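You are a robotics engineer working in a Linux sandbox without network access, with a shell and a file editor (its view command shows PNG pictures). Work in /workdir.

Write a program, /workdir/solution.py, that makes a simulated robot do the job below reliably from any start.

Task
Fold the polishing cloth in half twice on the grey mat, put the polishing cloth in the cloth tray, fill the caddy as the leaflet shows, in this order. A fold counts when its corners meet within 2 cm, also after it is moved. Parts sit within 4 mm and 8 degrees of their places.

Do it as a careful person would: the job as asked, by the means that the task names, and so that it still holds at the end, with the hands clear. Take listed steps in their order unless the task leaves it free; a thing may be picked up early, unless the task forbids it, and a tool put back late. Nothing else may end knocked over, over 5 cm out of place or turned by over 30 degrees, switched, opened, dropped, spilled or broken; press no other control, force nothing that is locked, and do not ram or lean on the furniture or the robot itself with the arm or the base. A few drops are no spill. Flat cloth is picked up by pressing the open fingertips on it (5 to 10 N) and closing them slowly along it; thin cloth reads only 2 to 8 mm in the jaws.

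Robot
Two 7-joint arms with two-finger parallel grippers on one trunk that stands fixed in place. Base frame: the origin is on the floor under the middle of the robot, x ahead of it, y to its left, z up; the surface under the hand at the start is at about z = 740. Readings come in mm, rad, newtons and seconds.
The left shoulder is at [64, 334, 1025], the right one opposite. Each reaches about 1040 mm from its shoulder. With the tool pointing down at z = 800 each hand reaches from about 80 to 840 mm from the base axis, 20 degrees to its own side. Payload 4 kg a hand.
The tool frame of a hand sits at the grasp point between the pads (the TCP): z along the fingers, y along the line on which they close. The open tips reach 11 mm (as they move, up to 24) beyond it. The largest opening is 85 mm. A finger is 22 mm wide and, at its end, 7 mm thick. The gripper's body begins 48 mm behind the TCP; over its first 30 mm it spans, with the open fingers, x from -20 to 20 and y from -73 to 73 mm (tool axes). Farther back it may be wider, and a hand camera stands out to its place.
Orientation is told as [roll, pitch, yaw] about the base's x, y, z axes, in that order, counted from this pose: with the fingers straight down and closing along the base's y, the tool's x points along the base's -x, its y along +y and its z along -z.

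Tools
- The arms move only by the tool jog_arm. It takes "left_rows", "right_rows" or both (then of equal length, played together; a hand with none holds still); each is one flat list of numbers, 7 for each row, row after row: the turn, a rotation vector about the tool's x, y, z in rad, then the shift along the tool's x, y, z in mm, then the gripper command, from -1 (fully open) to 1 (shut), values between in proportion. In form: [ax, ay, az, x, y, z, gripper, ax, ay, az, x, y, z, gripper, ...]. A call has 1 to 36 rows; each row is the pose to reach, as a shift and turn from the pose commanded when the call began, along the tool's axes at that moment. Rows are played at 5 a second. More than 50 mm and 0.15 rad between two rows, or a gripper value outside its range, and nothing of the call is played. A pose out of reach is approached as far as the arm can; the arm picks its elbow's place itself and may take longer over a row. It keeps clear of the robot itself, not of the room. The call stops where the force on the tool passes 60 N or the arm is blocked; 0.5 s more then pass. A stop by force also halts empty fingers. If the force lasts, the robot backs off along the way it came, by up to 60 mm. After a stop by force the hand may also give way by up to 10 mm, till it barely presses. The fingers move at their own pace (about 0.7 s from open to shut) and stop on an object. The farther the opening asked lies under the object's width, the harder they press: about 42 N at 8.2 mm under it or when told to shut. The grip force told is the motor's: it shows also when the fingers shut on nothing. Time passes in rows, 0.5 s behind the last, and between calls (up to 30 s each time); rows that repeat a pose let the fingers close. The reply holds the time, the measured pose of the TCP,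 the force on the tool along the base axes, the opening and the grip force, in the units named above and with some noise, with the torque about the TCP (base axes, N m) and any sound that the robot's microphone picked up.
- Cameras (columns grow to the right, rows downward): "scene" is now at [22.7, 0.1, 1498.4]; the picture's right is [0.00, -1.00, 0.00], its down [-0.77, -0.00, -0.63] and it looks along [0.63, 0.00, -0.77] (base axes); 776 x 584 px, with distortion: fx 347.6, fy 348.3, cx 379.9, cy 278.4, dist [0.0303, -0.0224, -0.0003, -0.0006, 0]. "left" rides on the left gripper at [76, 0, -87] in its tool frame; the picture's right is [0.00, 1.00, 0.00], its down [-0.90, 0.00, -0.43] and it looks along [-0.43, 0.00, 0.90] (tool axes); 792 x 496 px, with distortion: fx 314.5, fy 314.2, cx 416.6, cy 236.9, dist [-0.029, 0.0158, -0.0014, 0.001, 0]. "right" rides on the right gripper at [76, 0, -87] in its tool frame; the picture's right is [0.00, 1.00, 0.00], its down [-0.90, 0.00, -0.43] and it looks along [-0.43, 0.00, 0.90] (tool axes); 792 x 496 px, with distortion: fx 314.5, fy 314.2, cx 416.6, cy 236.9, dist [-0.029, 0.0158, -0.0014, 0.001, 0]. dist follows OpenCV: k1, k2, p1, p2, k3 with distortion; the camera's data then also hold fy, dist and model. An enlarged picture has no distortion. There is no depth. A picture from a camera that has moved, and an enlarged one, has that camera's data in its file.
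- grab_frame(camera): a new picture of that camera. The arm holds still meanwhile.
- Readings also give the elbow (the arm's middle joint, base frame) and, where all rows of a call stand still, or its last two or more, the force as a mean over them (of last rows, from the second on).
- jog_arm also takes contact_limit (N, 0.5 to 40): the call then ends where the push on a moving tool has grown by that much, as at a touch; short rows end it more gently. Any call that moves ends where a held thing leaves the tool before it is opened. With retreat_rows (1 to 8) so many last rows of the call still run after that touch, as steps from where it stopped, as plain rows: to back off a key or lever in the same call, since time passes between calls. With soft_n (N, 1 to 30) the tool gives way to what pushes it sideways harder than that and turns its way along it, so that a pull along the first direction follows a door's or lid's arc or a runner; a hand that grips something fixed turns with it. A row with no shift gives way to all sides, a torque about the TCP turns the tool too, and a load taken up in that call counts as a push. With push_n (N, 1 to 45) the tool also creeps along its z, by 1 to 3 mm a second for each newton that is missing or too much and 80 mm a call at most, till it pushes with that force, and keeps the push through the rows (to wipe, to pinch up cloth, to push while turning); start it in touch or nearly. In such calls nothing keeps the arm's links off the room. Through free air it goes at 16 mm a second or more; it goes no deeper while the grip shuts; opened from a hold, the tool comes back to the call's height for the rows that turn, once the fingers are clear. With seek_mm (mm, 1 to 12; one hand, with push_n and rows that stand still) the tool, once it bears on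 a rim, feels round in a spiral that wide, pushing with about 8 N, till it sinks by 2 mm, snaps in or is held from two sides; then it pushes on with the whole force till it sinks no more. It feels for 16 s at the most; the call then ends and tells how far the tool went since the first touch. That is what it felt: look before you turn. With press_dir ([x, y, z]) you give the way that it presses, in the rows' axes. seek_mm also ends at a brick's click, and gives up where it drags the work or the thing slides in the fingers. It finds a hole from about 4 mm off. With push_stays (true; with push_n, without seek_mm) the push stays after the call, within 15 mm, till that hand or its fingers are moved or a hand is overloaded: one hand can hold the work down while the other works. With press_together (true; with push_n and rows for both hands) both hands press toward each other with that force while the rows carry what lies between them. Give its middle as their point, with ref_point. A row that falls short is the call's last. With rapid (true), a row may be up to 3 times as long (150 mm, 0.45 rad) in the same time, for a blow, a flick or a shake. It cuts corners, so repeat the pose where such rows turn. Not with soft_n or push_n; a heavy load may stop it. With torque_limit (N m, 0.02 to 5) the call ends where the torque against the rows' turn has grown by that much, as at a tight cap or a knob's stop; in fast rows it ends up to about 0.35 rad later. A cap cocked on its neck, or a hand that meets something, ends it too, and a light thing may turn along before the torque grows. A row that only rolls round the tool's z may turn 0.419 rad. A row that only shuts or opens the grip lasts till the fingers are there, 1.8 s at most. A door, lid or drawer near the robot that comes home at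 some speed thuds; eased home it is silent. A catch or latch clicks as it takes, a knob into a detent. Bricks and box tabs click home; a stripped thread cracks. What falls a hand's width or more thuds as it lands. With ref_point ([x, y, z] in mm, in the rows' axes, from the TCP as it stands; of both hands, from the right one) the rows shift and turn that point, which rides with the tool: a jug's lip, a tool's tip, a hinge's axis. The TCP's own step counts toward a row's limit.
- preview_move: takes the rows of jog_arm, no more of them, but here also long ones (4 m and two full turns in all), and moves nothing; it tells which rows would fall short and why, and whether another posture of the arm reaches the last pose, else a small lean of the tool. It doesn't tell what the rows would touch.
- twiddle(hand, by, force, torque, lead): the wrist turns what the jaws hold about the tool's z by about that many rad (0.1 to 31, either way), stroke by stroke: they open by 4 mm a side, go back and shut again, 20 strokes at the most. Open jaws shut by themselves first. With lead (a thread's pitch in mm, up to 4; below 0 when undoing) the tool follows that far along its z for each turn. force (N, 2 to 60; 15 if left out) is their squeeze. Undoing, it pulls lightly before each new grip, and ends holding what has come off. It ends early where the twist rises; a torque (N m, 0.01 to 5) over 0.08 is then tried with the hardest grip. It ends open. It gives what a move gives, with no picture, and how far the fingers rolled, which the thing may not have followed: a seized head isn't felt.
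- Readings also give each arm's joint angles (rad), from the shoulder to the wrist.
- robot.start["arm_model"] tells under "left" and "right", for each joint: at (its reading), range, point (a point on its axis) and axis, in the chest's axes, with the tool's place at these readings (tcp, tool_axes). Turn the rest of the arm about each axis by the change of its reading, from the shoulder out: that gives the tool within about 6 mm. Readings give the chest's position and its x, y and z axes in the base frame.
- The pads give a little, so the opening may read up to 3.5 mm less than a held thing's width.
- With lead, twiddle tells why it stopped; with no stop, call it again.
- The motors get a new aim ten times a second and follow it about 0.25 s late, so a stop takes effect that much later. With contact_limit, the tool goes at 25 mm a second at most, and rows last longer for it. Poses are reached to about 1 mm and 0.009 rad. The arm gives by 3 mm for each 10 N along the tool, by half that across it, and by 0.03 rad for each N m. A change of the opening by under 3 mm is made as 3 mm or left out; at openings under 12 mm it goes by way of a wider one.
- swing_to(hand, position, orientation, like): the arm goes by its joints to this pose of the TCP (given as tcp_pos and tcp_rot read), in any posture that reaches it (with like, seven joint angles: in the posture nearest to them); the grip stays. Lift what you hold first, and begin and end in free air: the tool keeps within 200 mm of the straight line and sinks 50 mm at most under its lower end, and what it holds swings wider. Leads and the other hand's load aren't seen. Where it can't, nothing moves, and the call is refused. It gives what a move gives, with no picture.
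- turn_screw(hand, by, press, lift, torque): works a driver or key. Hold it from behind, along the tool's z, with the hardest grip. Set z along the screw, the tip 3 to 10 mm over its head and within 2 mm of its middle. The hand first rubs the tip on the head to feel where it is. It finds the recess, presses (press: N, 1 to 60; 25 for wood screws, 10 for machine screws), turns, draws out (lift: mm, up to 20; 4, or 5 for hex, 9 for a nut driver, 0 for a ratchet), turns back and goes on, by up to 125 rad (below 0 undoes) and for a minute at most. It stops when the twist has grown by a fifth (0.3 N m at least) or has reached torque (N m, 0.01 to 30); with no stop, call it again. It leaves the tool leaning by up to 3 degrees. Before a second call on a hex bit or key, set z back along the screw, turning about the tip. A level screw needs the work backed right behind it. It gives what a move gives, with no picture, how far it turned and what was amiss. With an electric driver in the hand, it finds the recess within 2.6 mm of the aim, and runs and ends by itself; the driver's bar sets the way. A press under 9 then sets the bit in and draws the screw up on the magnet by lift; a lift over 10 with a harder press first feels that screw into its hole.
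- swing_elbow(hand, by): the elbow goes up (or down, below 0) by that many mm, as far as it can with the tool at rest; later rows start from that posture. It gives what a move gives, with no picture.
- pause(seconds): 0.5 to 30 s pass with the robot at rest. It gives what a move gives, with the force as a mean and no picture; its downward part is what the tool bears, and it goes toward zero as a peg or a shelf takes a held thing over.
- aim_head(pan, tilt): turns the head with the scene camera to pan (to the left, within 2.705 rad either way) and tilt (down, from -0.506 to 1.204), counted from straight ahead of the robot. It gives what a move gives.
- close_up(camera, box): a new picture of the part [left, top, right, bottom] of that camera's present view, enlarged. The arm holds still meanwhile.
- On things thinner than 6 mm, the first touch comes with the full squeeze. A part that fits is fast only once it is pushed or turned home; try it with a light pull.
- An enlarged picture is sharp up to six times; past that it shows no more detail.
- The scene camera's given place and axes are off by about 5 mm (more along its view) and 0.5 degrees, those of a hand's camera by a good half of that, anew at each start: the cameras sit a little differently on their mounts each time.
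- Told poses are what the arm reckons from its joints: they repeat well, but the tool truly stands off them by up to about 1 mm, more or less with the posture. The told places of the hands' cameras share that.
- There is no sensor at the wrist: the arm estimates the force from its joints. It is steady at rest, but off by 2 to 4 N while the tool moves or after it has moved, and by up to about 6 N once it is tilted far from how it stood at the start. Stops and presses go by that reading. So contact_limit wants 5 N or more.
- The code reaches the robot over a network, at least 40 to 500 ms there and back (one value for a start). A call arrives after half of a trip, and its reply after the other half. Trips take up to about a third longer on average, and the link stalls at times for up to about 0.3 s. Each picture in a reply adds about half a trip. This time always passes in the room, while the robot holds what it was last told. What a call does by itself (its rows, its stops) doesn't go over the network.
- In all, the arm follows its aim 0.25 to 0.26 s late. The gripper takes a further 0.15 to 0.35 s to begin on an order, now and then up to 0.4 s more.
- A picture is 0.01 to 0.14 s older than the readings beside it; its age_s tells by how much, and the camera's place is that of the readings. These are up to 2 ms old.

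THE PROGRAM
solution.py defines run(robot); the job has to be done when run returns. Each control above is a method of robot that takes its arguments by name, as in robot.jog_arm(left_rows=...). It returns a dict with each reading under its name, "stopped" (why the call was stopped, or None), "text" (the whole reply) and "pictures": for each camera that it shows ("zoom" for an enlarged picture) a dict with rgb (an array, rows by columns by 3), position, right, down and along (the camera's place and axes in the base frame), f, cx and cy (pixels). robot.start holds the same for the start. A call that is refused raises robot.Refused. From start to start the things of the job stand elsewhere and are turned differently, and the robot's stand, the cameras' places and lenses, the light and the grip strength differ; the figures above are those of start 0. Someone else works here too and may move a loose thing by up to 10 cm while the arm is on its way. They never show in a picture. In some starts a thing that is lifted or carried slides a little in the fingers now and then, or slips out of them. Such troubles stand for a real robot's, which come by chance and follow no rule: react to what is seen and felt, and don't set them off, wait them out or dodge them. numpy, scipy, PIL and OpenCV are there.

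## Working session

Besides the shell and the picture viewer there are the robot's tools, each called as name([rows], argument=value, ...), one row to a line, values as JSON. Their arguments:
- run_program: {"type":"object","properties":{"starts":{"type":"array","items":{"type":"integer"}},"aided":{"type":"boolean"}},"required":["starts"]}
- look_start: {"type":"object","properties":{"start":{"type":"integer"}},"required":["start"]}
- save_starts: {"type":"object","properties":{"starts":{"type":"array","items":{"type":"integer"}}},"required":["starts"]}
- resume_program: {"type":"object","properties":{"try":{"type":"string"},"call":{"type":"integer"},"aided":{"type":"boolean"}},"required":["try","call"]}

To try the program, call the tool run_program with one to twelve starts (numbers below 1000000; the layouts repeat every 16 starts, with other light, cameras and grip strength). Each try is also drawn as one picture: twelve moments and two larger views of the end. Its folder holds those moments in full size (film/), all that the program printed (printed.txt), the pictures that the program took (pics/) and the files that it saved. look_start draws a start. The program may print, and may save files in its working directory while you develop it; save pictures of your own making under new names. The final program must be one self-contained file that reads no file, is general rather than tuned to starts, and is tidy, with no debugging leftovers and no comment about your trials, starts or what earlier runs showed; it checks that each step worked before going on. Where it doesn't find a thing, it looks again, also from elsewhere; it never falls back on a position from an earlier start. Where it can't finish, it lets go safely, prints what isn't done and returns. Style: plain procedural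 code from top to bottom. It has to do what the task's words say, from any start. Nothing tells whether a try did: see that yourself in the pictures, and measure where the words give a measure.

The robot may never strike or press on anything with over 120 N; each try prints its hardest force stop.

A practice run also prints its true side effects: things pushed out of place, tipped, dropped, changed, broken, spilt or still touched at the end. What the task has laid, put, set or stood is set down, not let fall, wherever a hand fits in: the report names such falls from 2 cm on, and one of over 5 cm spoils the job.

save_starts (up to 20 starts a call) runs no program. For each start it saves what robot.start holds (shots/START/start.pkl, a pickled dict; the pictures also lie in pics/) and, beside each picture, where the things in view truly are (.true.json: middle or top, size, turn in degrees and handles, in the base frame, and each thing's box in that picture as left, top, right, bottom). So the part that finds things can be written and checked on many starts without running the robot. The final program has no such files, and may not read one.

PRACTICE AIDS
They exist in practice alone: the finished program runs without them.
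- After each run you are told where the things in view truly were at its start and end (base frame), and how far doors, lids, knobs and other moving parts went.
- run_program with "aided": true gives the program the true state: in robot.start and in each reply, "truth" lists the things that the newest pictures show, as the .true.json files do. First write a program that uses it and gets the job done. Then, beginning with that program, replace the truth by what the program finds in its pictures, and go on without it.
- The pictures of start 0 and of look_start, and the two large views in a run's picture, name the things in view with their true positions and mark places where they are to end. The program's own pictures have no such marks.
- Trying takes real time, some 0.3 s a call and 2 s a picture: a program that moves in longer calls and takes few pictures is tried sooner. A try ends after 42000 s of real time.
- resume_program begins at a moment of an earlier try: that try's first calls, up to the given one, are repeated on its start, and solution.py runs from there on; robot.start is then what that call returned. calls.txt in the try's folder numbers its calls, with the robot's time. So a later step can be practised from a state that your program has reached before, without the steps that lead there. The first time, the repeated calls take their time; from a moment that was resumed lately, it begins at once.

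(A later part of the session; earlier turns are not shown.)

```bash
cd /workdir; sed -n 420,664p src/g_cloth.py; cat src/x_run.py src/z_dev.py
```

```text
        hand, state["tips tried"] = "right", []
        take_near_side()
    by_corner = dict.fromkeys(HANDS, False)
    for rounds in range(9):
        span = hang_taut()
        outline = lay_out(span, drag=30 * (255 < span < 308))
        corners, along, back, flaw = near_edge(outline)
        open_wide = span < 310 and along[1] > 0.9 and flaw < 20
        if 255 < span < 308 and along[1] > 0.9 and flaw < (45 if span > 275 or all(by_corner.values()) else 12):
            if min(corner[0] for corner in corners.values()) < spot(16, 0)[0]:
                outline, open_wide = straighten(span, outline, 11 + max(rounds - 3, 0)), True
                if outline is not None:
                    return outline
        if open_wide:
            carry_abreast(span, [(235, 36, 0.2)])
            release(*HANDS)
            step_aside(*HANDS)
            outline = cloth_outline(spot(110, 0), 230)
            corners, along, back, _ = near_edge(outline)
            grips = {hand: (corners[hand], unit(back - SIDE[hand] * along), 32) for hand in HANDS}
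            flaws = {hand: corner_toward(outline, SIDE[hand] * Y - X)[1] for hand in HANDS}
        else:
            if by_corner[hand] and not can_take(hand, *lowest_tip(hand, outline)[:2]):
                hand = OTHER[hand]
            if span <= 330:
                carry_abreast(span, [(240, 48, 0.6)])
            release(hand)
            if not can_take(hand, *lowest_tip(hand, outline)[:2]):
                outline = trail(OTHER[hand])
            tip, inward, flaw = lowest_tip(hand, outline)
            grips, flaws = {hand: (tip, inward, 32)}, {hand: flaw}
            note('tip', hand, tip - state['origin'], inward, flaws[hand]) #dbg
            hand = OTHER[hand]
        pinch(grips)
        by_corner.update({hand: flaw < 14 and width(hand) < 3.6 for hand, flaw in flaws.items()})
    raise Failed("the cloth won't lie flat")


def fold_once(outline):
    """Bring the far corners, which the hands hold, back onto the near ones. Returns these and the ways along and off their edge."""
    corners, along, back, _ = near_edge(outline)
    tag('flat') #dbg
    span = np.clip(norm(tips("left") - tips("right")), 262, 285)
    middle, ways = (corners["left"] + corners["right"]) / 2 + 2 * along, {}
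    for hand in HANDS:
        inset = state["pinching"][hand] / np.sqrt(2) + 1 + 5 * SIDE[hand]
        R0 = state["aim"][hand][1]
        turn = turn_between(R0, pointed(closing_along(hand, back - SIDE[hand] * along), 0.1 * back - SIDE[hand] * along, 0.25))
        ways[hand] = [(middle + ahead * back + SIDE[hand] * (span / 2 + 5 * share) * along + up * Z, Rotation.from_rotvec(turn * share).as_matrix() @ R0)
                      for ahead, up, share in ((240, 78, 0), (190, 105, 0.1), (140, 110, 0.3), (85, 80, 0.6), (inset + 14, 35, 0.9), (inset, 10, 1))]
    if not succeeds(carry, ways, step=30, hold=1):
        need(all(norm(tips(hand) - way[-1][0]) < 100 for hand, way in ways.items()), "the cloth slipped")
        move({hand: tips_at(*way[-1]) for hand, way in ways.items()}, step=20)
    release(*HANDS)
    return corners, along, back


def finger_way(hand, places, layers, heights):
    """Waypoints for the shut fingertips, straight down, at these heights over that many layers of cloth."""
    R = upright(state["aim"][hand][1][:, 0])
    return [tips_at(ground(place) + (2 * layers + up) * Z, R) for place, up in zip(places, heights)]


def pat(places, layers):
    """Tip over what stands up at the top layer's rim and press it flat; a place is a point of the rim and the way in."""
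    def way(insides, heights):
        return {hand: finger_way(hand, place + np.outer(insides, inward), layers, heights) for hand, (place, inward) in places.items()}

    need(move(way((42, 42), (60, 25)), step=48), "a hand was stopped on its way to the cloth")
    move(way((40, 12, 8, 8), (13, 11, 6, -3.5)), step=10, hold=1)
    note('F', *[state['now'][hand + '_wrist_force'][2] for hand in places]) #dbg
    move(way((8, 8), (15, 50)))


def rub(strokes, layers, press=2.0):
    """Draw the top layer along with the shut fingertips; a stroke is a place and a shift. Short ones are left out."""
    def way(shares, heights):
        return {hand: finger_way(hand, place + np.outer(shares, shift), layers, heights) for hand, (place, shift) in strokes.items()}

    strokes = {hand: stroke for hand, stroke in strokes.items() if norm(stroke[1]) > 3.5}
    if strokes:
        note('rub', *[x for hand, (p, s) in strokes.items() for x in (hand, p - state['origin'], s)]) #dbg
        need(move(way((0, 0), (70, 30)), step=48), "a hand was stopped on its way to the cloth")
        move(way((0, 0, 0, 1), (10, -press, -press, -press)), step=8, hold=1)
        note('F', *[state['now'][hand + '_wrist_force'][2] for hand in strokes]) #dbg
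        move(way((1, 1), (15, 60)), step=45)


def peek(places, layers):
    """Look aslant at near corners of the cloth; a place is a corner and its side. Returns where the top layer's and the lowest lie."""
    views, seen = {hand: [] for hand in places}, {}
    for out, up, tip in ((65, 180, 0), (125, 150, 0.12)):
        ways, centres = {}, {}
        for hand, (corner, side) in places.items():
            outward, centres[hand] = heading(2.1 * side), corner + vec(12, -8 * side, 2 * layers)
            R = pointed(upright(outward), -outward, tip)
            ways[hand] = (centres[hand] + out * outward + up * Z - R @ state["cameras"][hand]["place"], R, OPEN)
        need(move(ways, step=48, hold=1), "a hand was stopped on its way")
        for hand in places:
            views[hand].append(look(hand, centres[hand], 58))
    for hand, (corner, side) in places.items():
        top = top_corner(views[hand], corner, side, layers)
        seen[hand] = ground(top), lowest_corner(views[hand][0], corner, side, top)
        peeked(hand, corner, side, layers, top, seen[hand][1]) #dbg
    return seen


def match_corners(corners, along, back):
    """Rub the top layer till its corners lie on the two below. Returns the lower two."""
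    inward = {hand: unit(back - SIDE[hand] * along) for hand in HANDS}
    pat({hand: (corners[hand], inward[hand]) for hand in HANDS}, 2)
    for tries in range(6):
        seen = peek({hand: (corners[hand], SIDE[hand]) for hand in HANDS}, 2)
        tops, corners = ({hand: seen[hand][layer] for hand in HANDS} for layer in (0, 1))
        errors = {hand: corners[hand] + 3 * inward[hand] - tops[hand] for hand in HANDS}
        note('errors', *errors.values()) #dbg
        need(max(map(norm, errors.values())) < 60, "the first fold is far out")
        left, right = (errors[hand] @ along for hand in HANDS)
        aside, stretch = (left + right) / 2, max(left - right - 8, 0) / 2
        if max(abs(aside), stretch, *(abs(error @ back) for error in errors.values())) < 4.5 + 1.5 * tries:
            return corners
        behind = {hand: max(errors[hand] @ back, 0) * back for hand in HANDS}
        outward = {hand: 1.2 * max(SIDE[hand] * aside + stretch, 0) * SIDE[hand] * along + min(errors[hand] @ back, 0) * back for hand in HANDS}
        rub({hand: (tops[hand] + 110 * back - 22 * SIDE[hand] * along, 1.3 * behind[hand]) for hand in HANDS}, 2)
        rub({hand: (tops[hand] + behind[hand] + 28 * inward[hand], outward[hand]) for hand in HANDS}, 2)
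    raise Failed("the corners of the first fold won't meet")


def fold_again(corners):
    """Take the left end of the doubled cloth with both hands and turn it over onto the right end, like a page."""
    along = unit(corners["left"] - corners["right"])
    back = np.cross(along, Z)
    step_aside(*HANDS)
    outline = cloth_outline(spot(80, 0), 200)

    def rim(end, ahead):
        points = outline[np.abs((outline - corners[end]) @ back - ahead) < 6]
        need(len(points), "the cloth is not where it was")
        return corners[end] + ahead * back + SIDE[end] * np.max(SIDE[end] * (points - corners[end]) @ along) * along

    depth = np.max(((outline - corners["left"]) @ back)[(corners["left"] - outline) @ along < 60], initial=0) - 7
    note('depth', depth) #dbg
    need(130 < depth < 180, "the first fold is not in half")
    places = {"left": depth - 14, "right": 64}
    for hand, ahead in places.items():
        pinch({hand: (rim("left", ahead), -along, 37)}, layers=2, wad=8.5 if hand == "right" else OPEN)
        if hand == "left":
            carry({hand: [(tips(hand) + 14 * Z, pointed(pointed(upright(back), -back, 0.2), -along, 0.9))]})
    ends = {"left": rim("right", places["left"] - 2) + state["pinching"]["left"] * along,
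            "right": corners["right"] + (places["right"] - 4) * back + ((corners["left"] - tips("right")) @ along + 5) * along}
    short = (norm(level(ends["left"] - SHOULDER["left"])) - 690) / 290
    lasts = {"left": pointed(pointed(upright(back), back, np.clip(short / 2, -0.1, 0.2)), -along, max(short + 0.1, 0.54)),
             "right": pointed(pointed(upright(back), back, 0.15 + np.clip(short / 2, 0, 0.15)), along, 0.36)}
    ways = {}
    for hand, end in ends.items():
        start, first = level(tips(hand), TABLE), state["aim"][hand][1]
        turn = turn_between(first, lasts[hand])
        ways[hand] = [(start + share * (end - start) + up * Z, Rotation.from_rotvec(turn * share).as_matrix() @ first)
                      for share, up in ((0.1, 38), (0.3, 74), (0.5, 90), (0.7, 76), (0.88, 45), (1, 17))]
    look("right", tips("right"), 75); tag('gripped') #dbg
    carry({hand: way[:1] for hand, way in ways.items()}, step=30); ways = {hand: way[1:] for hand, way in ways.items()} #dbg
    look("right", tips("right"), 95); look("scene", tips("right"), 110); tag('raised') #dbg
    carry(ways, step=30, hold=1)
    move({hand: (state["aim"][hand][0] + 3 * Z, None, 26) for hand in HANDS}, hold=1)
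    state["pinching"].clear()
    wiped = {hand: state["aim"][hand][0] - 46 * along - 6 * Z for hand in HANDS}
    move({"left": [(wiped["left"],), (wiped["left"] + vec(0, 40, 60),)], "right": [(wiped["right"],), (wiped["right"] + 60 * Z,)]}, step=15)
    step_aside(*HANDS)
    need(not has_flap(corners["right"]), "a layer of the cloth flipped over")
    for ahead in (places["right"], 14):
        pat({"right": (corners["right"] + ahead * back, along)}, 4)
    return along


def match_top_corner(hand, corner, along):
    """Rub the uppermost of the four corners onto the lowest."""
    back = np.cross(along, Z)
    diagonal = unit(along + back)
    for tries in range(6):
        top, lowest = peek({hand: (corner, -1)}, 4)[hand]
        if tries == 0 and off_rim(corner) < 0:
            corner = lowest
        error = corner + 2 * back - along - top
        note('error', error) #dbg
        need(norm(error) < 60, "the second fold is far out")
        if norm(error) < 5 + 1.5 * tries:
            return
        inward, press = max(error @ along, 0) * along + max(error @ back, 0) * back, 2 + 0.6 * tries
        rub({hand: (top + 100 * unit(inward) + 25 * diagonal, 1.2 * inward)}, 4, press)
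        if error @ along < -12:
            rub({hand: (top + 125 * back + 22 * along, (error @ along) * along)}, 4, press)
        rub({hand: (top + inward + 30 * diagonal, 1.15 * (error - inward))}, 4, press)
        pat({hand: (corner, diagonal)}, 4)
    raise Failed("the corners of the second fold won't meet")


def folded_outline():
    """Look at the tray and the cloth with the hands out of the way, and check that the cloth is a square of half its size."""
    step_aside(*HANDS)
    need(move({"left": (spot(-20, 480, 200),)}), "a hand was stopped on its way")
    find_tray_again()
    outline = cloth_outline(spot(80, 130), 280)
    sides = cv2.minAreaRect(outline[:, :2].astype(np.float32))[1]
    note('square', np.array(sides), max(map(off_rim, outline)), min(map(off_rim, outline))) #dbg
    need(all(0.44 < side / CLOTH < 0.62 for side in sides), "the cloth has come unfolded")
    return outline


def draw_into_tray(outline):
    """Take the folded cloth by its last crease and draw it over the rim into the tray."""
    far, near = (corner_toward(outline, Y + side * X)[0] for side in (1, -1))
    crease = outline[np.argmin(np.linalg.norm(outline - (far + near) / 2 + 5 * X, axis=1))]
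    pinch({"left": (crease, np.cross(unit(far - near), Z), 28)}, layers=3)
    left = heading(state["tray turn"] + np.pi / 2)
    R, end = pointed(closing_along("left", left), -left, 0.5), state["tray"] + 67 * left
    way = [tips("left") + vec(20, 10, 30), end - 190 * left + 70 * Z, end - 60 * left + 70 * Z, end + 20 * Z]
    carry({"left": [(p, R) for p in way]}, step=25, hold=1)
    release("left")


def put_in_tray():
    """Move the folded cloth into the tray and see that its corners still meet there."""
    for _ in range(4):
        outline = folded_outline()
        if max(map(off_rim, outline)) < 0:
            match_top_corner("left", ground(corner_toward(outline, -X - Y)[0]), heading(state["tray turn"] + np.pi / 2))
            need(max(map(off_rim, folded_outline())) < 0, "the cloth lies on the tray's rim")
            return
        need(min(map(off_rim, outline)) > 10, "the cloth lies on the tray's rim")
        if not succeeds(draw_into_tray, outline):
            free_hands()
    raise Failed("the cloth won't go into the tray")


def fold_cloth():
    """Spread the cloth, fold it twice and put it in the tray."""
    if not succeeds(attempt, make_room, 215, tries=3):
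        attempt(make_room, 180)
    note('origin', state['origin'], state['front']) #dbg
    corners = match_corners(*fold_once(spread()))
    tag('once') #dbg
    match_top_corner("right", corners["right"], fold_again(corners))
    tag('twice') #dbg
    put_in_tray()
    tag('tray') #dbg


# ---------------------------------------------------------------- the job

def note_start(robot):
    """Take in the first readings."""
    start = robot.start
    state.update(robot=robot, now=start, arms=start["arm_model"], gap=dict.fromkeys(HANDS, OPEN), held=None, pinching={},
                 parts={}, seated=set(), tried=[], cameras={}, fix=dict.fromkeys((*HANDS, "scene"), np.zeros(6)))
    state["aim"], state["caddy shift"] = {hand: pose(hand) for hand in HANDS}, np.zeros(3)
    for hand in HANDS:
        view, (p, R) = view_of(start["pictures"][hand]), pose(hand)
        state["cameras"][hand] = dict(view, place=R.T @ (view["place"] - p), axes=view["axes"] @ R)


def get_ready():
    """Bring the arms into a known posture, find the things and tune the cameras to the arms."""
    robot = state["robot"]
    robot.aim_head(pan=0, tilt=0.9)
    state["cameras"]["scene"] = view_of(robot.grab_frame(camera="scene")["pictures"]["scene"])
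    move({"left": (vec(400, 300, 1020),), "right": (vec(430, -230, 1020),)})
    swing("left", vec(300, 420, 1000), upright(X))
    swing("right", vec(380, -260, 1000), upright(X))
    move({"right": (vec(215, -320, 1000),)}, hold=1)
    view = look("scene", vec(560, -60, TABLE), 480)
    tray = find_tray(view)
    need(tray is not None, "the tray is not to be seen")
    state["tray"], state["tray turn"] = tray
    find_bounds(view, tray[0])
    note('bounds', state['front'], state['wall'], *state['leaflet']) #dbg
    survey()
    calibrate()


def calibrate():
    """Tune the hand cameras on the fingers, then the head's on where they see the tray and the caddy."""
    for _ in range(3):
        before = state["tray"], state["caddy"][0]
        R = pointed(upright(X), X, 0.5)
        travel("left", before[0] + vec(-105, 0, 220), R, OPEN)
        travel("right", vec(before[1][0] - 40, max(before[1][1], state["wall"] + 150), 950), R, OPEN)
        tuned = [calibrate_hand_camera(hand) for hand in HANDS]
        close = find_tray(look("left", before[0], 175)), find_caddy(look("right", before[1], 130))
        for hand in HANDS:
            park(hand)
        view = look("scene", (before[0] + before[1]) / 2, 380)
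        seen = find_tray(view), find_caddy(view)
        need(seen[0] and seen[1], "the tray or the caddy is not to be seen")
        state["tray"], state["caddy"] = seen[0][0], seen[1]
        if all(tuned) and all(close) and all(norm(a[0] - b) < 4 for a, b in zip(seen, before)):
            break
    else:
        raise Failed("the cameras can't be tuned")
    true, pixels = np.array([place for place, _ in close]), project(view, np.array([place for place, _ in seen]))
    doubt = vec(3, 3, 6, 0.005, 0.005, 0.005)
    state["fix"]["scene"] = doubt * least_squares(
        lambda q: np.append((project(corrected(view, q * doubt), true) - pixels) * 2, q), np.zeros(6)).x
    state["tray"], state["caddy"] = true[0], close[1]
    find_bounds(corrected(view, state["fix"]["scene"]), true[0])
    note('calib', true, state['fix']['scene'][:3], state['fix']['scene'][3:] * 1000, state['front'], state['wall']) #dbg


def succeeds(step, /, *arguments, **options):
    """Whether a step runs through without a mishap."""
    try:
        step(*arguments, **options)
    except (Failed, state["robot"].Refused) as trouble:
        note('FAILED', step.__name__, trouble) #dbg
        state["trouble"] = str(trouble)
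        return False
    return True


def put_back():
    """Set the held part down on a free place of the mat."""
    name, foot, _ = state["held"]
    p, R = pose("right")
    move({"right": (p + 30 * Z,)}, step=15)
    drop = min(np.min(state["load"][:, :3] @ R[2] - state["load"][:, 3]), foot @ R[2])
    poses = [(level(spot - turned @ foot, TABLE - drop), turned)
             for spot in free_spots(name, lambda place: True)[:6] for turned in (spin(Z, k * np.pi / 4) @ R for k in range(8))]
    set_down(name, *best_pose(poses, width("right") + 15, obstacles(), R, 70)[1:])


def free_hands():
    """After a mishap: set down what is held, open the jaws and lift the hands."""
    for hand in HANDS:
        state["aim"][hand] = pose(hand)
    if state["held"] and holds(state["held"][0]) and not succeeds(put_back) and state["held"]:
        move({"right": (level(pose("right")[0], TABLE),)}, step=10, contact_limit=6)
        state["aim"]["right"] = pose("right")
        let_go()
    state["held"] = None
    if state["pinching"]:
        places = {hand: tips(hand) - state["origin"] for hand in state["pinching"]}
        ways = {hand: kept_clear(spot(max(ahead, min(up, 220)), left * (0.7 if up > 150 else 1), min(up, 35)), state["aim"][hand][1])
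                for hand, (ahead, left, up) in places.items()}
        succeeds(move, ways, step=20, contact_limit=10)
        release(*places)
    for hand in HANDS:
        p, R = state["aim"][hand]
        if p[2] < 860:
            move({hand: [(p + 2 * Z, None, min(width(hand) + 15, OPEN)), (p + 2 * Z,), (p + 90 * Z,)]}, step=20)


def attempt(step, *arguments, tries=4):
    """Do a step, starting it afresh after a mishap."""
    for _ in range(tries):
        if succeeds(step, *arguments):
            return
        succeeds(free_hands)
    raise Failed(state["trouble"])


def fill_caddy():
    """Put the parts into their holes in the leaflet's order, looking after each at what is in."""
    for _ in range(8):
        survey()
        missing = [name for name in PARTS if name not in state["seated"]]
        if not missing:
            return
        fill_hole(missing[0])
    raise Failed(f"the {missing[0]} won't stay in its hole")


def run(robot):
    note_start(robot)
    steps = [("find the things", get_ready, 3), ("fold the cloth twice and put it in the tray", fold_cloth, 7),
             ("put the caddy back", return_caddy, 3), ("fill the caddy", fill_caddy, 12)]
    while steps and succeeds(attempt, steps[0][1], tries=steps[0][2]):
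        del steps[0]
    if steps:
        print(f"Stopped because {state['trouble']}. Not done: {'; '.join(title for title, _, _ in steps)}.")
        if "origin" in state:
            succeeds(return_caddy)
            succeeds(free_hands)
    else:
        print("The cloth lies folded twice in the tray and the caddy is filled.")
    for hand in HANDS:
        if "leaflet" in state and "caddy" in state:
            succeeds(park, hand)


# ---- dev only
import os, re, sys, pickle, time, traceback
say = print
LOG = []
def note(*a):
    def f(x):
        if isinstance(x, np.ndarray): return str(np.round(x, 2 if x.size and abs(x).max() < 7 else 0).tolist()).replace('.0,', ',').replace('.0]', ']').replace(' ', '')
        if isinstance(x, (float, np.floating)): return f'{x:.2f}'
        return str(x)
    with open('out.txt', 'a') as o: o.write(' '.join(f(x) for x in a) + '\n')
def variant():
    m = re.search(r'start(\d+)', os.getcwd()); return int(m.group(1)) // 16 if m else None
TRUTH = {}
def true_corners(): return np.array(TRUTH['polishing cloth']['own_corners'])
class Spy:
    def __init__(s, robot):
        s.r = robot; s.start = robot.start; s.Refused = robot.Refused; s.n = 0; s.t0 = time.time(); s.clock = 0
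        for t in robot.start.get('truth', []): TRUTH[t['name']] = t
    def __getattr__(s, name):
        def call(**kw):
            who = '<'.join(f.name for f in traceback.extract_stack()[::-1][1:5] if f.name not in ('move', 'look', 'run', '<module>', '<listcomp>'))
            try: r = getattr(s.r, name)(**kw)
            except s.Refused as e: note('REFUSED', name, who, e); raise
            s.n += 1; s.clock = r.get('clock', s.clock)
            for t in r.get('truth') or []: TRUTH[t['name']] = t
            e = dict(n=s.n, name=name, who=who, kw=kw, r={k: v for k, v in r.items() if k != 'pictures'}, aim=dict(state.get('aim', {})))
            e['state'] = pickle.dumps({k: v for k, v in state.items() if k not in ('robot', 'cameras', 'now')})
            for k, p in (r.get('pictures') or {}).items():
                e['pic'] = dict(p, rgb=cv2.imencode('.jpg', np.ascontiguousarray(p['rgb']), [1, 97, cv2.IMWRITE_JPEG_SAMPLING_FACTOR, cv2.IMWRITE_JPEG_SAMPLING_FACTOR_444])[1]); e['fix'] = dict(state.get('fix', {}))
            with open('log.pkl', 'ab') as o: pickle.dump(e, o)
            t = f'#{s.n} [{s.clock:.0f} {time.time()-s.t0:.0f}] {name[:5]} {who}'
            if 'left_tcp_pos' in r:
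                for h in HANDS:
                    if h + '_rows' in kw or kw.get('hand') == h:
                        t += f" |{h[0]} {r[h+'_tcp_pos']} F{np.round(r[h+'_wrist_force']).astype(int).tolist()} w{r[h+'_gripper_width']} e{np.round(r[h+'_elbow']).astype(int).tolist()} j{np.min(JOINT_LIMIT-np.abs(r[h+'_joint angles'])):.2f}"
                ex = [l for l in r['text'].split('\n') if l and not l.startswith(('clock', 'left_', 'right_', 'chest', 'head', 'left joints', 'right joints', 'truth'))]
                t += ' ' + ' '.join(ex)[:260]
            else: t += ' ' + kw.get('camera', '')
            note(t.replace(', ', ','))
            return r
        return call
main_run = globals().get('run')
def run(robot):
    try: (globals().get('experiment') or main_run)(Spy(robot))
    except Exception:
        note(traceback.format_exc()); say(traceback.format_exc()[-600:])
def snap(tag, c, r):
    look('scene', c, r)
    if TRUTH: note('K', tag, true_corners() - state['origin'], TRUTH['polishing cloth']['top_z'] - 740)
def tag(name):
    if not TRUTH: note('K', name); return
    k = true_corners(); note('K', name, k - state['origin'], TRUTH['polishing cloth']['top_z'] - 740, round(cdist(k, k).max(), 1))
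    if name == 'flat':
        far = np.argsort(-k[:, 2] - k[:, 0])
        state['want'] = {s: [max(part, key=lambda i: s * k[i, 1]) for part in (far[:2], far[2:])] for s in (1, -1)}
    if name == 'once': state['want'] = {-1: (state['want'][1][1], state['want'][-1][1])}
    if name == 'tray': say('spread', round(cdist(k, k).max(), 1))
def peeked(hand, corner, side, layers, top, low):
    o = state['origin']; t = ''
    if TRUTH:
        k = true_corners(); w = state['want'][side]; t = ('err', top - k[w[0]], (low - k[w[1]])[:2], 'mem', (corner - k[w[1]])[:2], 'rel', k - k[w[1]], list(map(int, w)), round(cdist(k, k).max()))
    note('P', hand[0], layers, top - o, (low - o)[:2], *t)
    with open('peeks.pkl', 'ab') as f: pickle.dump(dict(n=state['robot'].n, hand=hand, corner=corner, side=side, layers=layers, top=top, low=low, k=true_corners() if TRUTH else None, want=state.get('want', {}).get(side)), f)
```

```bash
cd /workdir; cat src/a_core.py src/c_camera.py
```

```text
"""Fold the polishing cloth twice, lay it in the tray, then fill the cleaning caddy.

Lengths are in mm, angles in rad, places in the robot's base frame.
"""
import cv2
import numpy as np
from scipy import ndimage
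from scipy.fft import irfft2, rfft2
from scipy.optimize import least_squares, minimize
from scipy.spatial.distance import cdist
from scipy.spatial.transform import Rotation

HANDS = ("left", "right")
SIDE = {"left": 1, "right": -1}
OTHER = {"left": "right", "right": "left"}
X, Y, Z = np.eye(3)
TOOL_DOWN = np.diag([-1.0, 1.0, -1.0])
TABLE = 740.0
OPEN = 85.0

SHOULDER = {"left": np.array([60.0, 332.0, 1025.0]), "right": np.array([60.0, -332.0, 1025.0])}
UPPER_ARM, FOREARM, WRIST_TO_TCP = 421.0, 314.5, 309.5
JOINT_SIGN = {"left": np.array([-1, 1, 1, 1, 1, 1, 1]), "right": np.array([1, 1, -1, 1, -1, 1, -1])}
JOINT_LIMIT = np.array([3.054, 2.199, 3.054, 2.53, 3.054, 2.042, 3.054])

MAT = (690, 910)
TRAY = (230, 22)
LEAFLET = 420
CLOTH = 315
CADDY = (204, 58, 28)
COLOURS = {"teal": (187, 19, 0.17), "red": (9, 16, 0.55), "green": (135, 32, 0.2), "yellow": (48, 14, 0.38), "blue": (209, 13, 0.33)}
# In the leaflet's order. Shapes are rings (height, radius) from the foot up; a hole is (place along the caddy, diameter).
PARTS = {
    "cleaner bottle": {
        "colour": "teal", "width": 34, "squeeze": 28, "middle": 44, "grip": 72, "slope": 0, "label": True,
        "hole": (76, 35.6),
        "shape": [("colour", [(0, 17), (28, 17)]), ("unsure", [(28, 17), (68, 17)]), ("colour", [(68, 17), (76, 17), (82, 11)]),
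                  ("white", [(82, 9.5), (97, 9.5), (112, 6.5)])]},
    "dust blower": {
        "colour": "red", "width": 50, "squeeze": 40, "middle": 57, "grip": 59, "slope": 0.2, "label": False,
        "hole": (18, 29.6),
        "shape": [("black", [(0, 14), (26, 14)]),
                  ("colour", [(26, 14), (33, 20), (44, 24), (57, 25), (70, 24.5), (81, 21), (89, 13)]),
                  ("black", [(89, 9), (98, 4)]), ("black", [(98, 4), (128, 2)])]},
    "swab tube": {
        "colour": "green", "width": 24, "squeeze": 19, "middle": 42, "grip": 72, "slope": 0, "label": True,
        "hole": (-38, 24.6),
        "shape": [("colour", [(0, 11.5), (30, 11.5)]), ("white", [(30, 11.5), (61, 11.5)]), ("colour", [(61, 11.5), (68, 11.5)]),
                  ("colour", [(68, 12.5), (83, 12.5)])]},
    "lens brush": {
        "colour": "yellow", "width": 17, "squeeze": 9, "middle": 42, "grip": 64, "slope": 0, "label": False,
        "hole": (-84, 19),
        "shape": [("colour", [(0, 8.6), (84, 8.6)]), ("unsure", [(84, 6), (98, 6)]), ("black", [(98, 6), (115, 7.5), (125, 5)])]},
}
HOLE_DEPTH = 23

state = {}


class Failed(Exception):
    """A step did not work out."""


def need(condition, trouble):
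    if not condition:
        raise Failed(trouble)


# ---------------------------------------------------------------- geometry

def vec(*values):
    return np.array(values, float)


def norm(v):
    return float(np.linalg.norm(v))


def unit(v):
    return np.asarray(v, float) / (norm(v) + 1e-12)


def level(p, z=0.0):
    return vec(p[0], p[1], z)


def heading(angle):
    return vec(np.cos(angle), np.sin(angle), 0)


def bearing(v):
    return float(np.arctan2(v[1], v[0]))


def wrap(angle):
    return (angle + np.pi) % (2 * np.pi) - np.pi


def spin(axis, angle):
    return Rotation.from_rotvec(unit(axis) * angle).as_matrix()


def turn_between(first, second):
    return Rotation.from_matrix(second @ first.T).as_rotvec()


def upright(camera_side):
    """The tool straight down, with its camera on the given side."""
    x = unit(level(camera_side))
    return np.column_stack([x, np.cross(-Z, x), -Z])


def pointed(R, toward, angle):
    """The tool tipped so that its fingers point more toward a level direction."""
    return spin(np.cross(-Z, level(toward)), angle) @ R


def tip_length(gap):
    """How far the fingertips reach beyond the TCP at this opening."""
    return 24 - 57.15 + np.sqrt(57.15 ** 2 - (gap / 2 - 6.2) ** 2)


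def tips_at(p, R, gap=0.0):
    """The waypoint that has the middle of the fingertips at p."""
    return p - tip_length(gap) * R[:, 2], R, gap


# ---------------------------------------------------------------- arms

def pose(hand):
    now = state["now"]
    R = Rotation.from_euler("xyz", now[hand + "_tcp_rot"]).as_matrix() @ TOOL_DOWN
    return np.array(now[hand + "_tcp_pos"], float), R


def tips(hand):
    p, R = pose(hand)
    return p + tip_length(state["gap"][hand]) * R[:, 2]


def width(hand):
    return state["now"][hand + "_gripper_width"]


def joints(hand):
    return np.array(state["now"][hand + "_joint angles"])


def move(ways, step=40.0, hold=0, **options):
    """Play each hand's waypoints (place, rotation, opening; None keeps it) in straight lines.

    Returns whether the hands got there.
    """
    ways = {hand: way if isinstance(way, list) else [way] for hand, way in ways.items()}
    last = {hand: (*state["aim"][hand], state["gap"][hand]) for hand in ways}
    rows = {hand: [] for hand in ways}
    for goals in zip(*ways.values()):
        count, legs = 1, {}
        for hand, goal in zip(ways, goals):
            goal = (*goal, None, None)
            p, R, gap = (old if new is None else new for old, new in zip(last[hand], goal))
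            turn = Rotation.from_matrix(last[hand][1].T @ R).as_rotvec()
            count = max(count, int(np.ceil(max(norm(p - last[hand][0]) / step, norm(turn) / 0.145))))
            legs[hand] = (*last[hand][:2], p - last[hand][0], turn, gap)
            last[hand] = (p, R, gap)
        for hand, (p, R, shift, turn, gap) in legs.items():
            rows[hand] += [(p + shift * k, R @ Rotation.from_rotvec(turn * k).as_matrix(), gap)
                           for k in np.arange(1, count + 1) / count]
    rows = {hand: played + played[-1:] * hold for hand, played in rows.items()}
    while rows[hand]:
        count = safe_rows(rows.get("right", []), 92)
        if count == 0:
            raise_elbow()
            count = safe_rows(rows["right"], 92) or min(safe_rows(rows["right"], 62), 4)
            need(count, "the right elbow would come too near the wall")
        lists = {}
        for hand in ways:
            p0, R0 = state["aim"][hand]
            lists[hand + "_rows"] = [
                float(number) for p, R, gap in rows[hand][:count]
                for number in (*Rotation.from_matrix(R0.T @ R).as_rotvec(), *R0.T @ (p - p0), 1 - 2 * gap / OPEN)]
        state["now"] = now = state["robot"].jog_arm(**lists, **options)
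        arrived = not now["stopped"] and "out of reach" not in now["text"]
        for hand in ways:
            p, R, state["gap"][hand] = rows[hand][:count][-1]
            state["aim"][hand] = (p, R) if arrived and "push_n" not in options else pose(hand)
            del rows[hand][:count]
        if not arrived:
            return False
    return True


def arm_at(hand, angles):
    """The tool's place and rotation, the joints' places and their axes at these joint angles."""
    model, R, shift, points, axes = state["arms"][hand], np.eye(3), state["now"]["chest position"], [], []
    for at, point, axis, angle in zip(model["at"], model["point"], model["axis"], angles):
        points.append(R @ point + shift)
        axes.append(R @ axis)
        turn = spin(axes[-1], angle - at)
        R, shift = turn @ R, turn @ (shift - points[-1]) + points[-1]
    return R @ model["tcp"] + shift, R @ np.transpose(model["tool_axes"]), np.array(points), np.array(axes)


def elbow_strayed(hand):
    """How far the elbow is from its highest place."""
    return norm(state["now"][hand + "_elbow"] - posture(hand, *state["aim"][hand])[1])


def raise_elbow():
    """Bring the right elbow back up and away from the wall, with the hand staying where it is."""
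    if elbow_strayed("right") > 25:
        if pose("right")[0][2] > 930 and "right" not in state["pinching"]:
            swing("right", *state["aim"]["right"])
        elif joints("right")[5] > 0.25:
            state["now"] = state["robot"].swing_elbow(hand="right", by=150)


def safe_rows(rows, margin):
    """How many of these rows the right arm can play, by the least joint motion, before its elbow nears the wall."""
    angles, wall = joints("right"), state.get("wall", -490)
    first = arm_at("right", angles)[2][3, 1]
    for count, (p, R, _) in enumerate(rows[:36]):
        for _ in range(3):
            at, turned, points, axes = arm_at("right", angles)
            slopes = np.hstack([np.cross(axes, at - points) / 1000, axes]).T
            angles = angles + np.linalg.lstsq(slopes, np.append((p - at) / 1000, turn_between(turned, R)), rcond=0.01)[0]
        if points[3, 1] < min(np.clip(posture("right", p, R)[1][1] - 20, wall + 62, wall + margin), max(first - 2, wall + 56)):
            return count
    return 36


def swing(hand, p, R):
    """Go by the joints to a pose in free air, ending with the elbow up."""
    rot = Rotation.from_matrix(R @ TOOL_DOWN).as_euler("xyz")
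    state["now"] = now = state["robot"].swing_to(hand=hand, position=[float(v) for v in p], orientation=list(map(float, rot)),
                                                 like=[float(v) for v in posture(hand, p, R)[0]])
    state["aim"][hand] = pose(hand)
    need(not now["stopped"], f"the {hand} arm was stopped on its way")


def posture(hand, p, R):
    """Joint angles, elbow place and room to the arm's limits (rad) at a pose, with the elbow up."""
    wrist, shoulder = p - WRIST_TO_TCP * R[:, 2], SHOULDER[hand]
    span, line = norm(wrist - shoulder), unit(wrist - shoulder)
    hinge = unit(np.cross(Z, line))
    along = min((UPPER_ARM ** 2 - FOREARM ** 2 + span ** 2) / (2 * span), UPPER_ARM)
    upper = along * line + np.sqrt(UPPER_ARM ** 2 - along ** 2) * np.cross(line, hinge)
    fore = unit(wrist - shoulder - upper)
    M = np.array([np.cross(hinge, fore), hinge, fore]) @ R @ np.diag([-1.0, -1.0, 1.0])
    angles = vec(bearing(line), np.arctan2(upper @ unit(level(line)), upper[2]), 0, np.arccos(np.clip(fore @ unit(upper), -1, 1)),
                 np.arctan2(M[1, 2], M[0, 2]), np.arccos(np.clip(M[2, 2], -1, 1)), np.arctan2(M[2, 1], -M[2, 0]))
    room = min(*(JOINT_LIMIT - np.abs(angles)), angles[3] - 0.1, angles[5] - 0.2)
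    return angles * JOINT_SIGN[hand], shoulder + upper, room


# ---------------------------------------------------------------- cameras

def view_of(picture):
    return {"place": np.array(picture["position"], float), "f": picture["f"], "rgb": picture["rgb"],
            "axes": np.array([picture["right"], picture["down"], picture["along"]], float),
            "centre": vec(picture["cx"], picture["cy"])}


def project(view, points):
    d = (points - view["place"]) @ view["axes"].T
    return view["centre"] + view["f"] * d[..., :2] / np.maximum(d[..., 2:], 10)


def unproject(view, pixels, z):
    """Where the rays through these pixels meet the level z."""
    d = (np.asarray(pixels, float) - view["centre"]) / view["f"]
    rays = d @ view["axes"][:2] + view["axes"][2]
    return view["place"] + rays * (z - view["place"][2]) / np.minimum(rays[..., 2:], -1e-3)


def sample(view, image, points):
    pixels = project(view, points).astype(np.float32)
    return cv2.remap(image, pixels[..., 0], pixels[..., 1], cv2.INTER_LINEAR, borderMode=cv2.BORDER_REPLICATE)


def grid(xs, ys, z):
    return np.stack(np.broadcast_arrays(xs[:, None], ys[None, :], z), axis=-1)


def corrected(view, fix):
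    """The view with its camera shifted and turned (in its own axes) to where it truly sits."""
    return dict(view, place=view["place"] + fix[:3] @ view["axes"],
                axes=Rotation.from_rotvec(fix[3:]).as_matrix() @ view["axes"])


def look(camera, centre, radius):
    """An enlarged picture of the ball round centre, with its colours balanced on what is grey."""
    whole = state["cameras"][camera]
    if camera != "scene":
        p, R = pose(camera)
        whole = dict(whole, place=p + R @ whole["place"], axes=whole["axes"] @ R.T)
    size = vec(*whole["rgb"].shape[1::-1])
    reach = radius * whole["f"] / max((centre - whole["place"]) @ whole["axes"][2], 1)
    half = size / 2 * np.clip(2 * reach / size[1], 1 / 6, 1)
    middle = np.clip(project(whole, centre), half, size - half)
    box = [int(v) for v in (*(middle - half), *(middle + half))]
    picture = state["robot"].close_up(camera=camera, box=box)["pictures"]["zoom"]
    return develop(corrected(view_of(picture), state["fix"][camera]))


def develop(view):
    rgb = cv2.GaussianBlur(view["rgb"].astype(np.float32) + 4, (0, 0), 0.8)
    few = rgb[::6, ::6].reshape(-1, 3)
    grey = few[(few.min(axis=1) > 0.72 * few.max(axis=1)) & (few.min(axis=1) > 70)]
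    rgb /= np.median(grey, axis=0) if len(grey) > 50 else 150
    hue, saturation, value = cv2.split(cv2.cvtColor(rgb, cv2.COLOR_RGB2HSV))
    return dict(view, hue=hue, saturation=saturation, value=value, tone=np.log(rgb.min(axis=2)))


def evidence(view, colour):
    """For each pixel, from -1 to 1, whether it has that colour; 0 where it is too dark to tell."""
    hue, spread, saturation = COLOURS[colour]
    near = (spread - np.abs((view["hue"] - hue + 180) % 360 - 180)) / 5
    sure = np.clip((view["value"] - 0.25) / 0.15, 0, 1)
    return np.clip(np.minimum(near, (view["saturation"] - saturation) / 0.1), -1, 1) * sure


def blobs(mask, bridge=1):
    """The pixels (column, row) of each patch of a mask, the largest first."""
    joined = cv2.dilate(mask.astype(np.uint8), np.ones((bridge, bridge), np.uint8))
    _, labels, stats, _ = cv2.connectedComponentsWithStats(joined)
    found = [np.argwhere((labels == k) & mask)[:, ::-1] for k in 1 + np.argsort(-stats[1:, 4])[:10]]
    return sorted((pixels for pixels in found if len(pixels) > 25), key=len, reverse=True)


def best_fit(score, guess, steps):
    """The numbers near guess that give the highest score, and that score."""
    guess, steps = np.array(guess, float), np.array(steps, float)
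    for size in (1.0, -0.3):
        start = np.vstack([np.zeros(len(guess)), size * np.eye(len(guess))])
        fit = minimize(lambda q: -score(guess + q * steps), start[0], method="Nelder-Mead",
                       options={"initial_simplex": start, "xatol": 0.02, "fatol": 1e9, "maxfev": 250})
        guess = guess + fit.x * steps
    return guess, -fit.fun


def contrast(view, image, points, outward, reach):
    """From -1 to 1, how much darker the picture is just outside these edge points than inside."""
    steps = (reach * 0.45 ** np.arange(4))[:, None, None] * outward
    drop = sample(view, image, points - steps) - sample(view, image, points + steps)
    return float(np.mean(np.tanh(drop / 0.25)))


def calibrate_hand_camera(hand):
    """Find where the camera truly sits from the edges of the open fingers against the mat."""
    p, R = pose(hand)
    state["fix"][hand] = np.zeros(6)
    view = look(hand, p + 4 * R[:, 2], 36)
    edges = [((x, side * OPEN / 2, 11), (0, 0, -1)) for side in (1, -1) for x in np.linspace(-6, 6, 12)]
    edges += [((-11, side * OPEN / 2, z), (1, 0, 0)) for side in (1, -1) for z in np.linspace(-12, 5, 12)]
    points, inward = np.swapaxes(edges, 0, 1) @ R.T
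    image, shifts = np.log(view["value"]), [np.zeros(3), 6 * Z, -6 * Z, 4 * Y, -4 * Y]
    for reach in (14, 3):
        def score(shift):
            return contrast(corrected(view, vec(*shift, 0, 0, 0)), image, p + points, inward, reach) - (norm(shift) / 60) ** 2
        shift, quality = max((best_fit(score, shift, [reach / 5] * 3) for shift in shifts), key=lambda fit: fit[1])
        shifts = [shift]
    note('handcal', hand, shift, quality) #dbg
    state["fix"][hand] = vec(*shift, 0, 0, 0)
    return quality > 0.4
```

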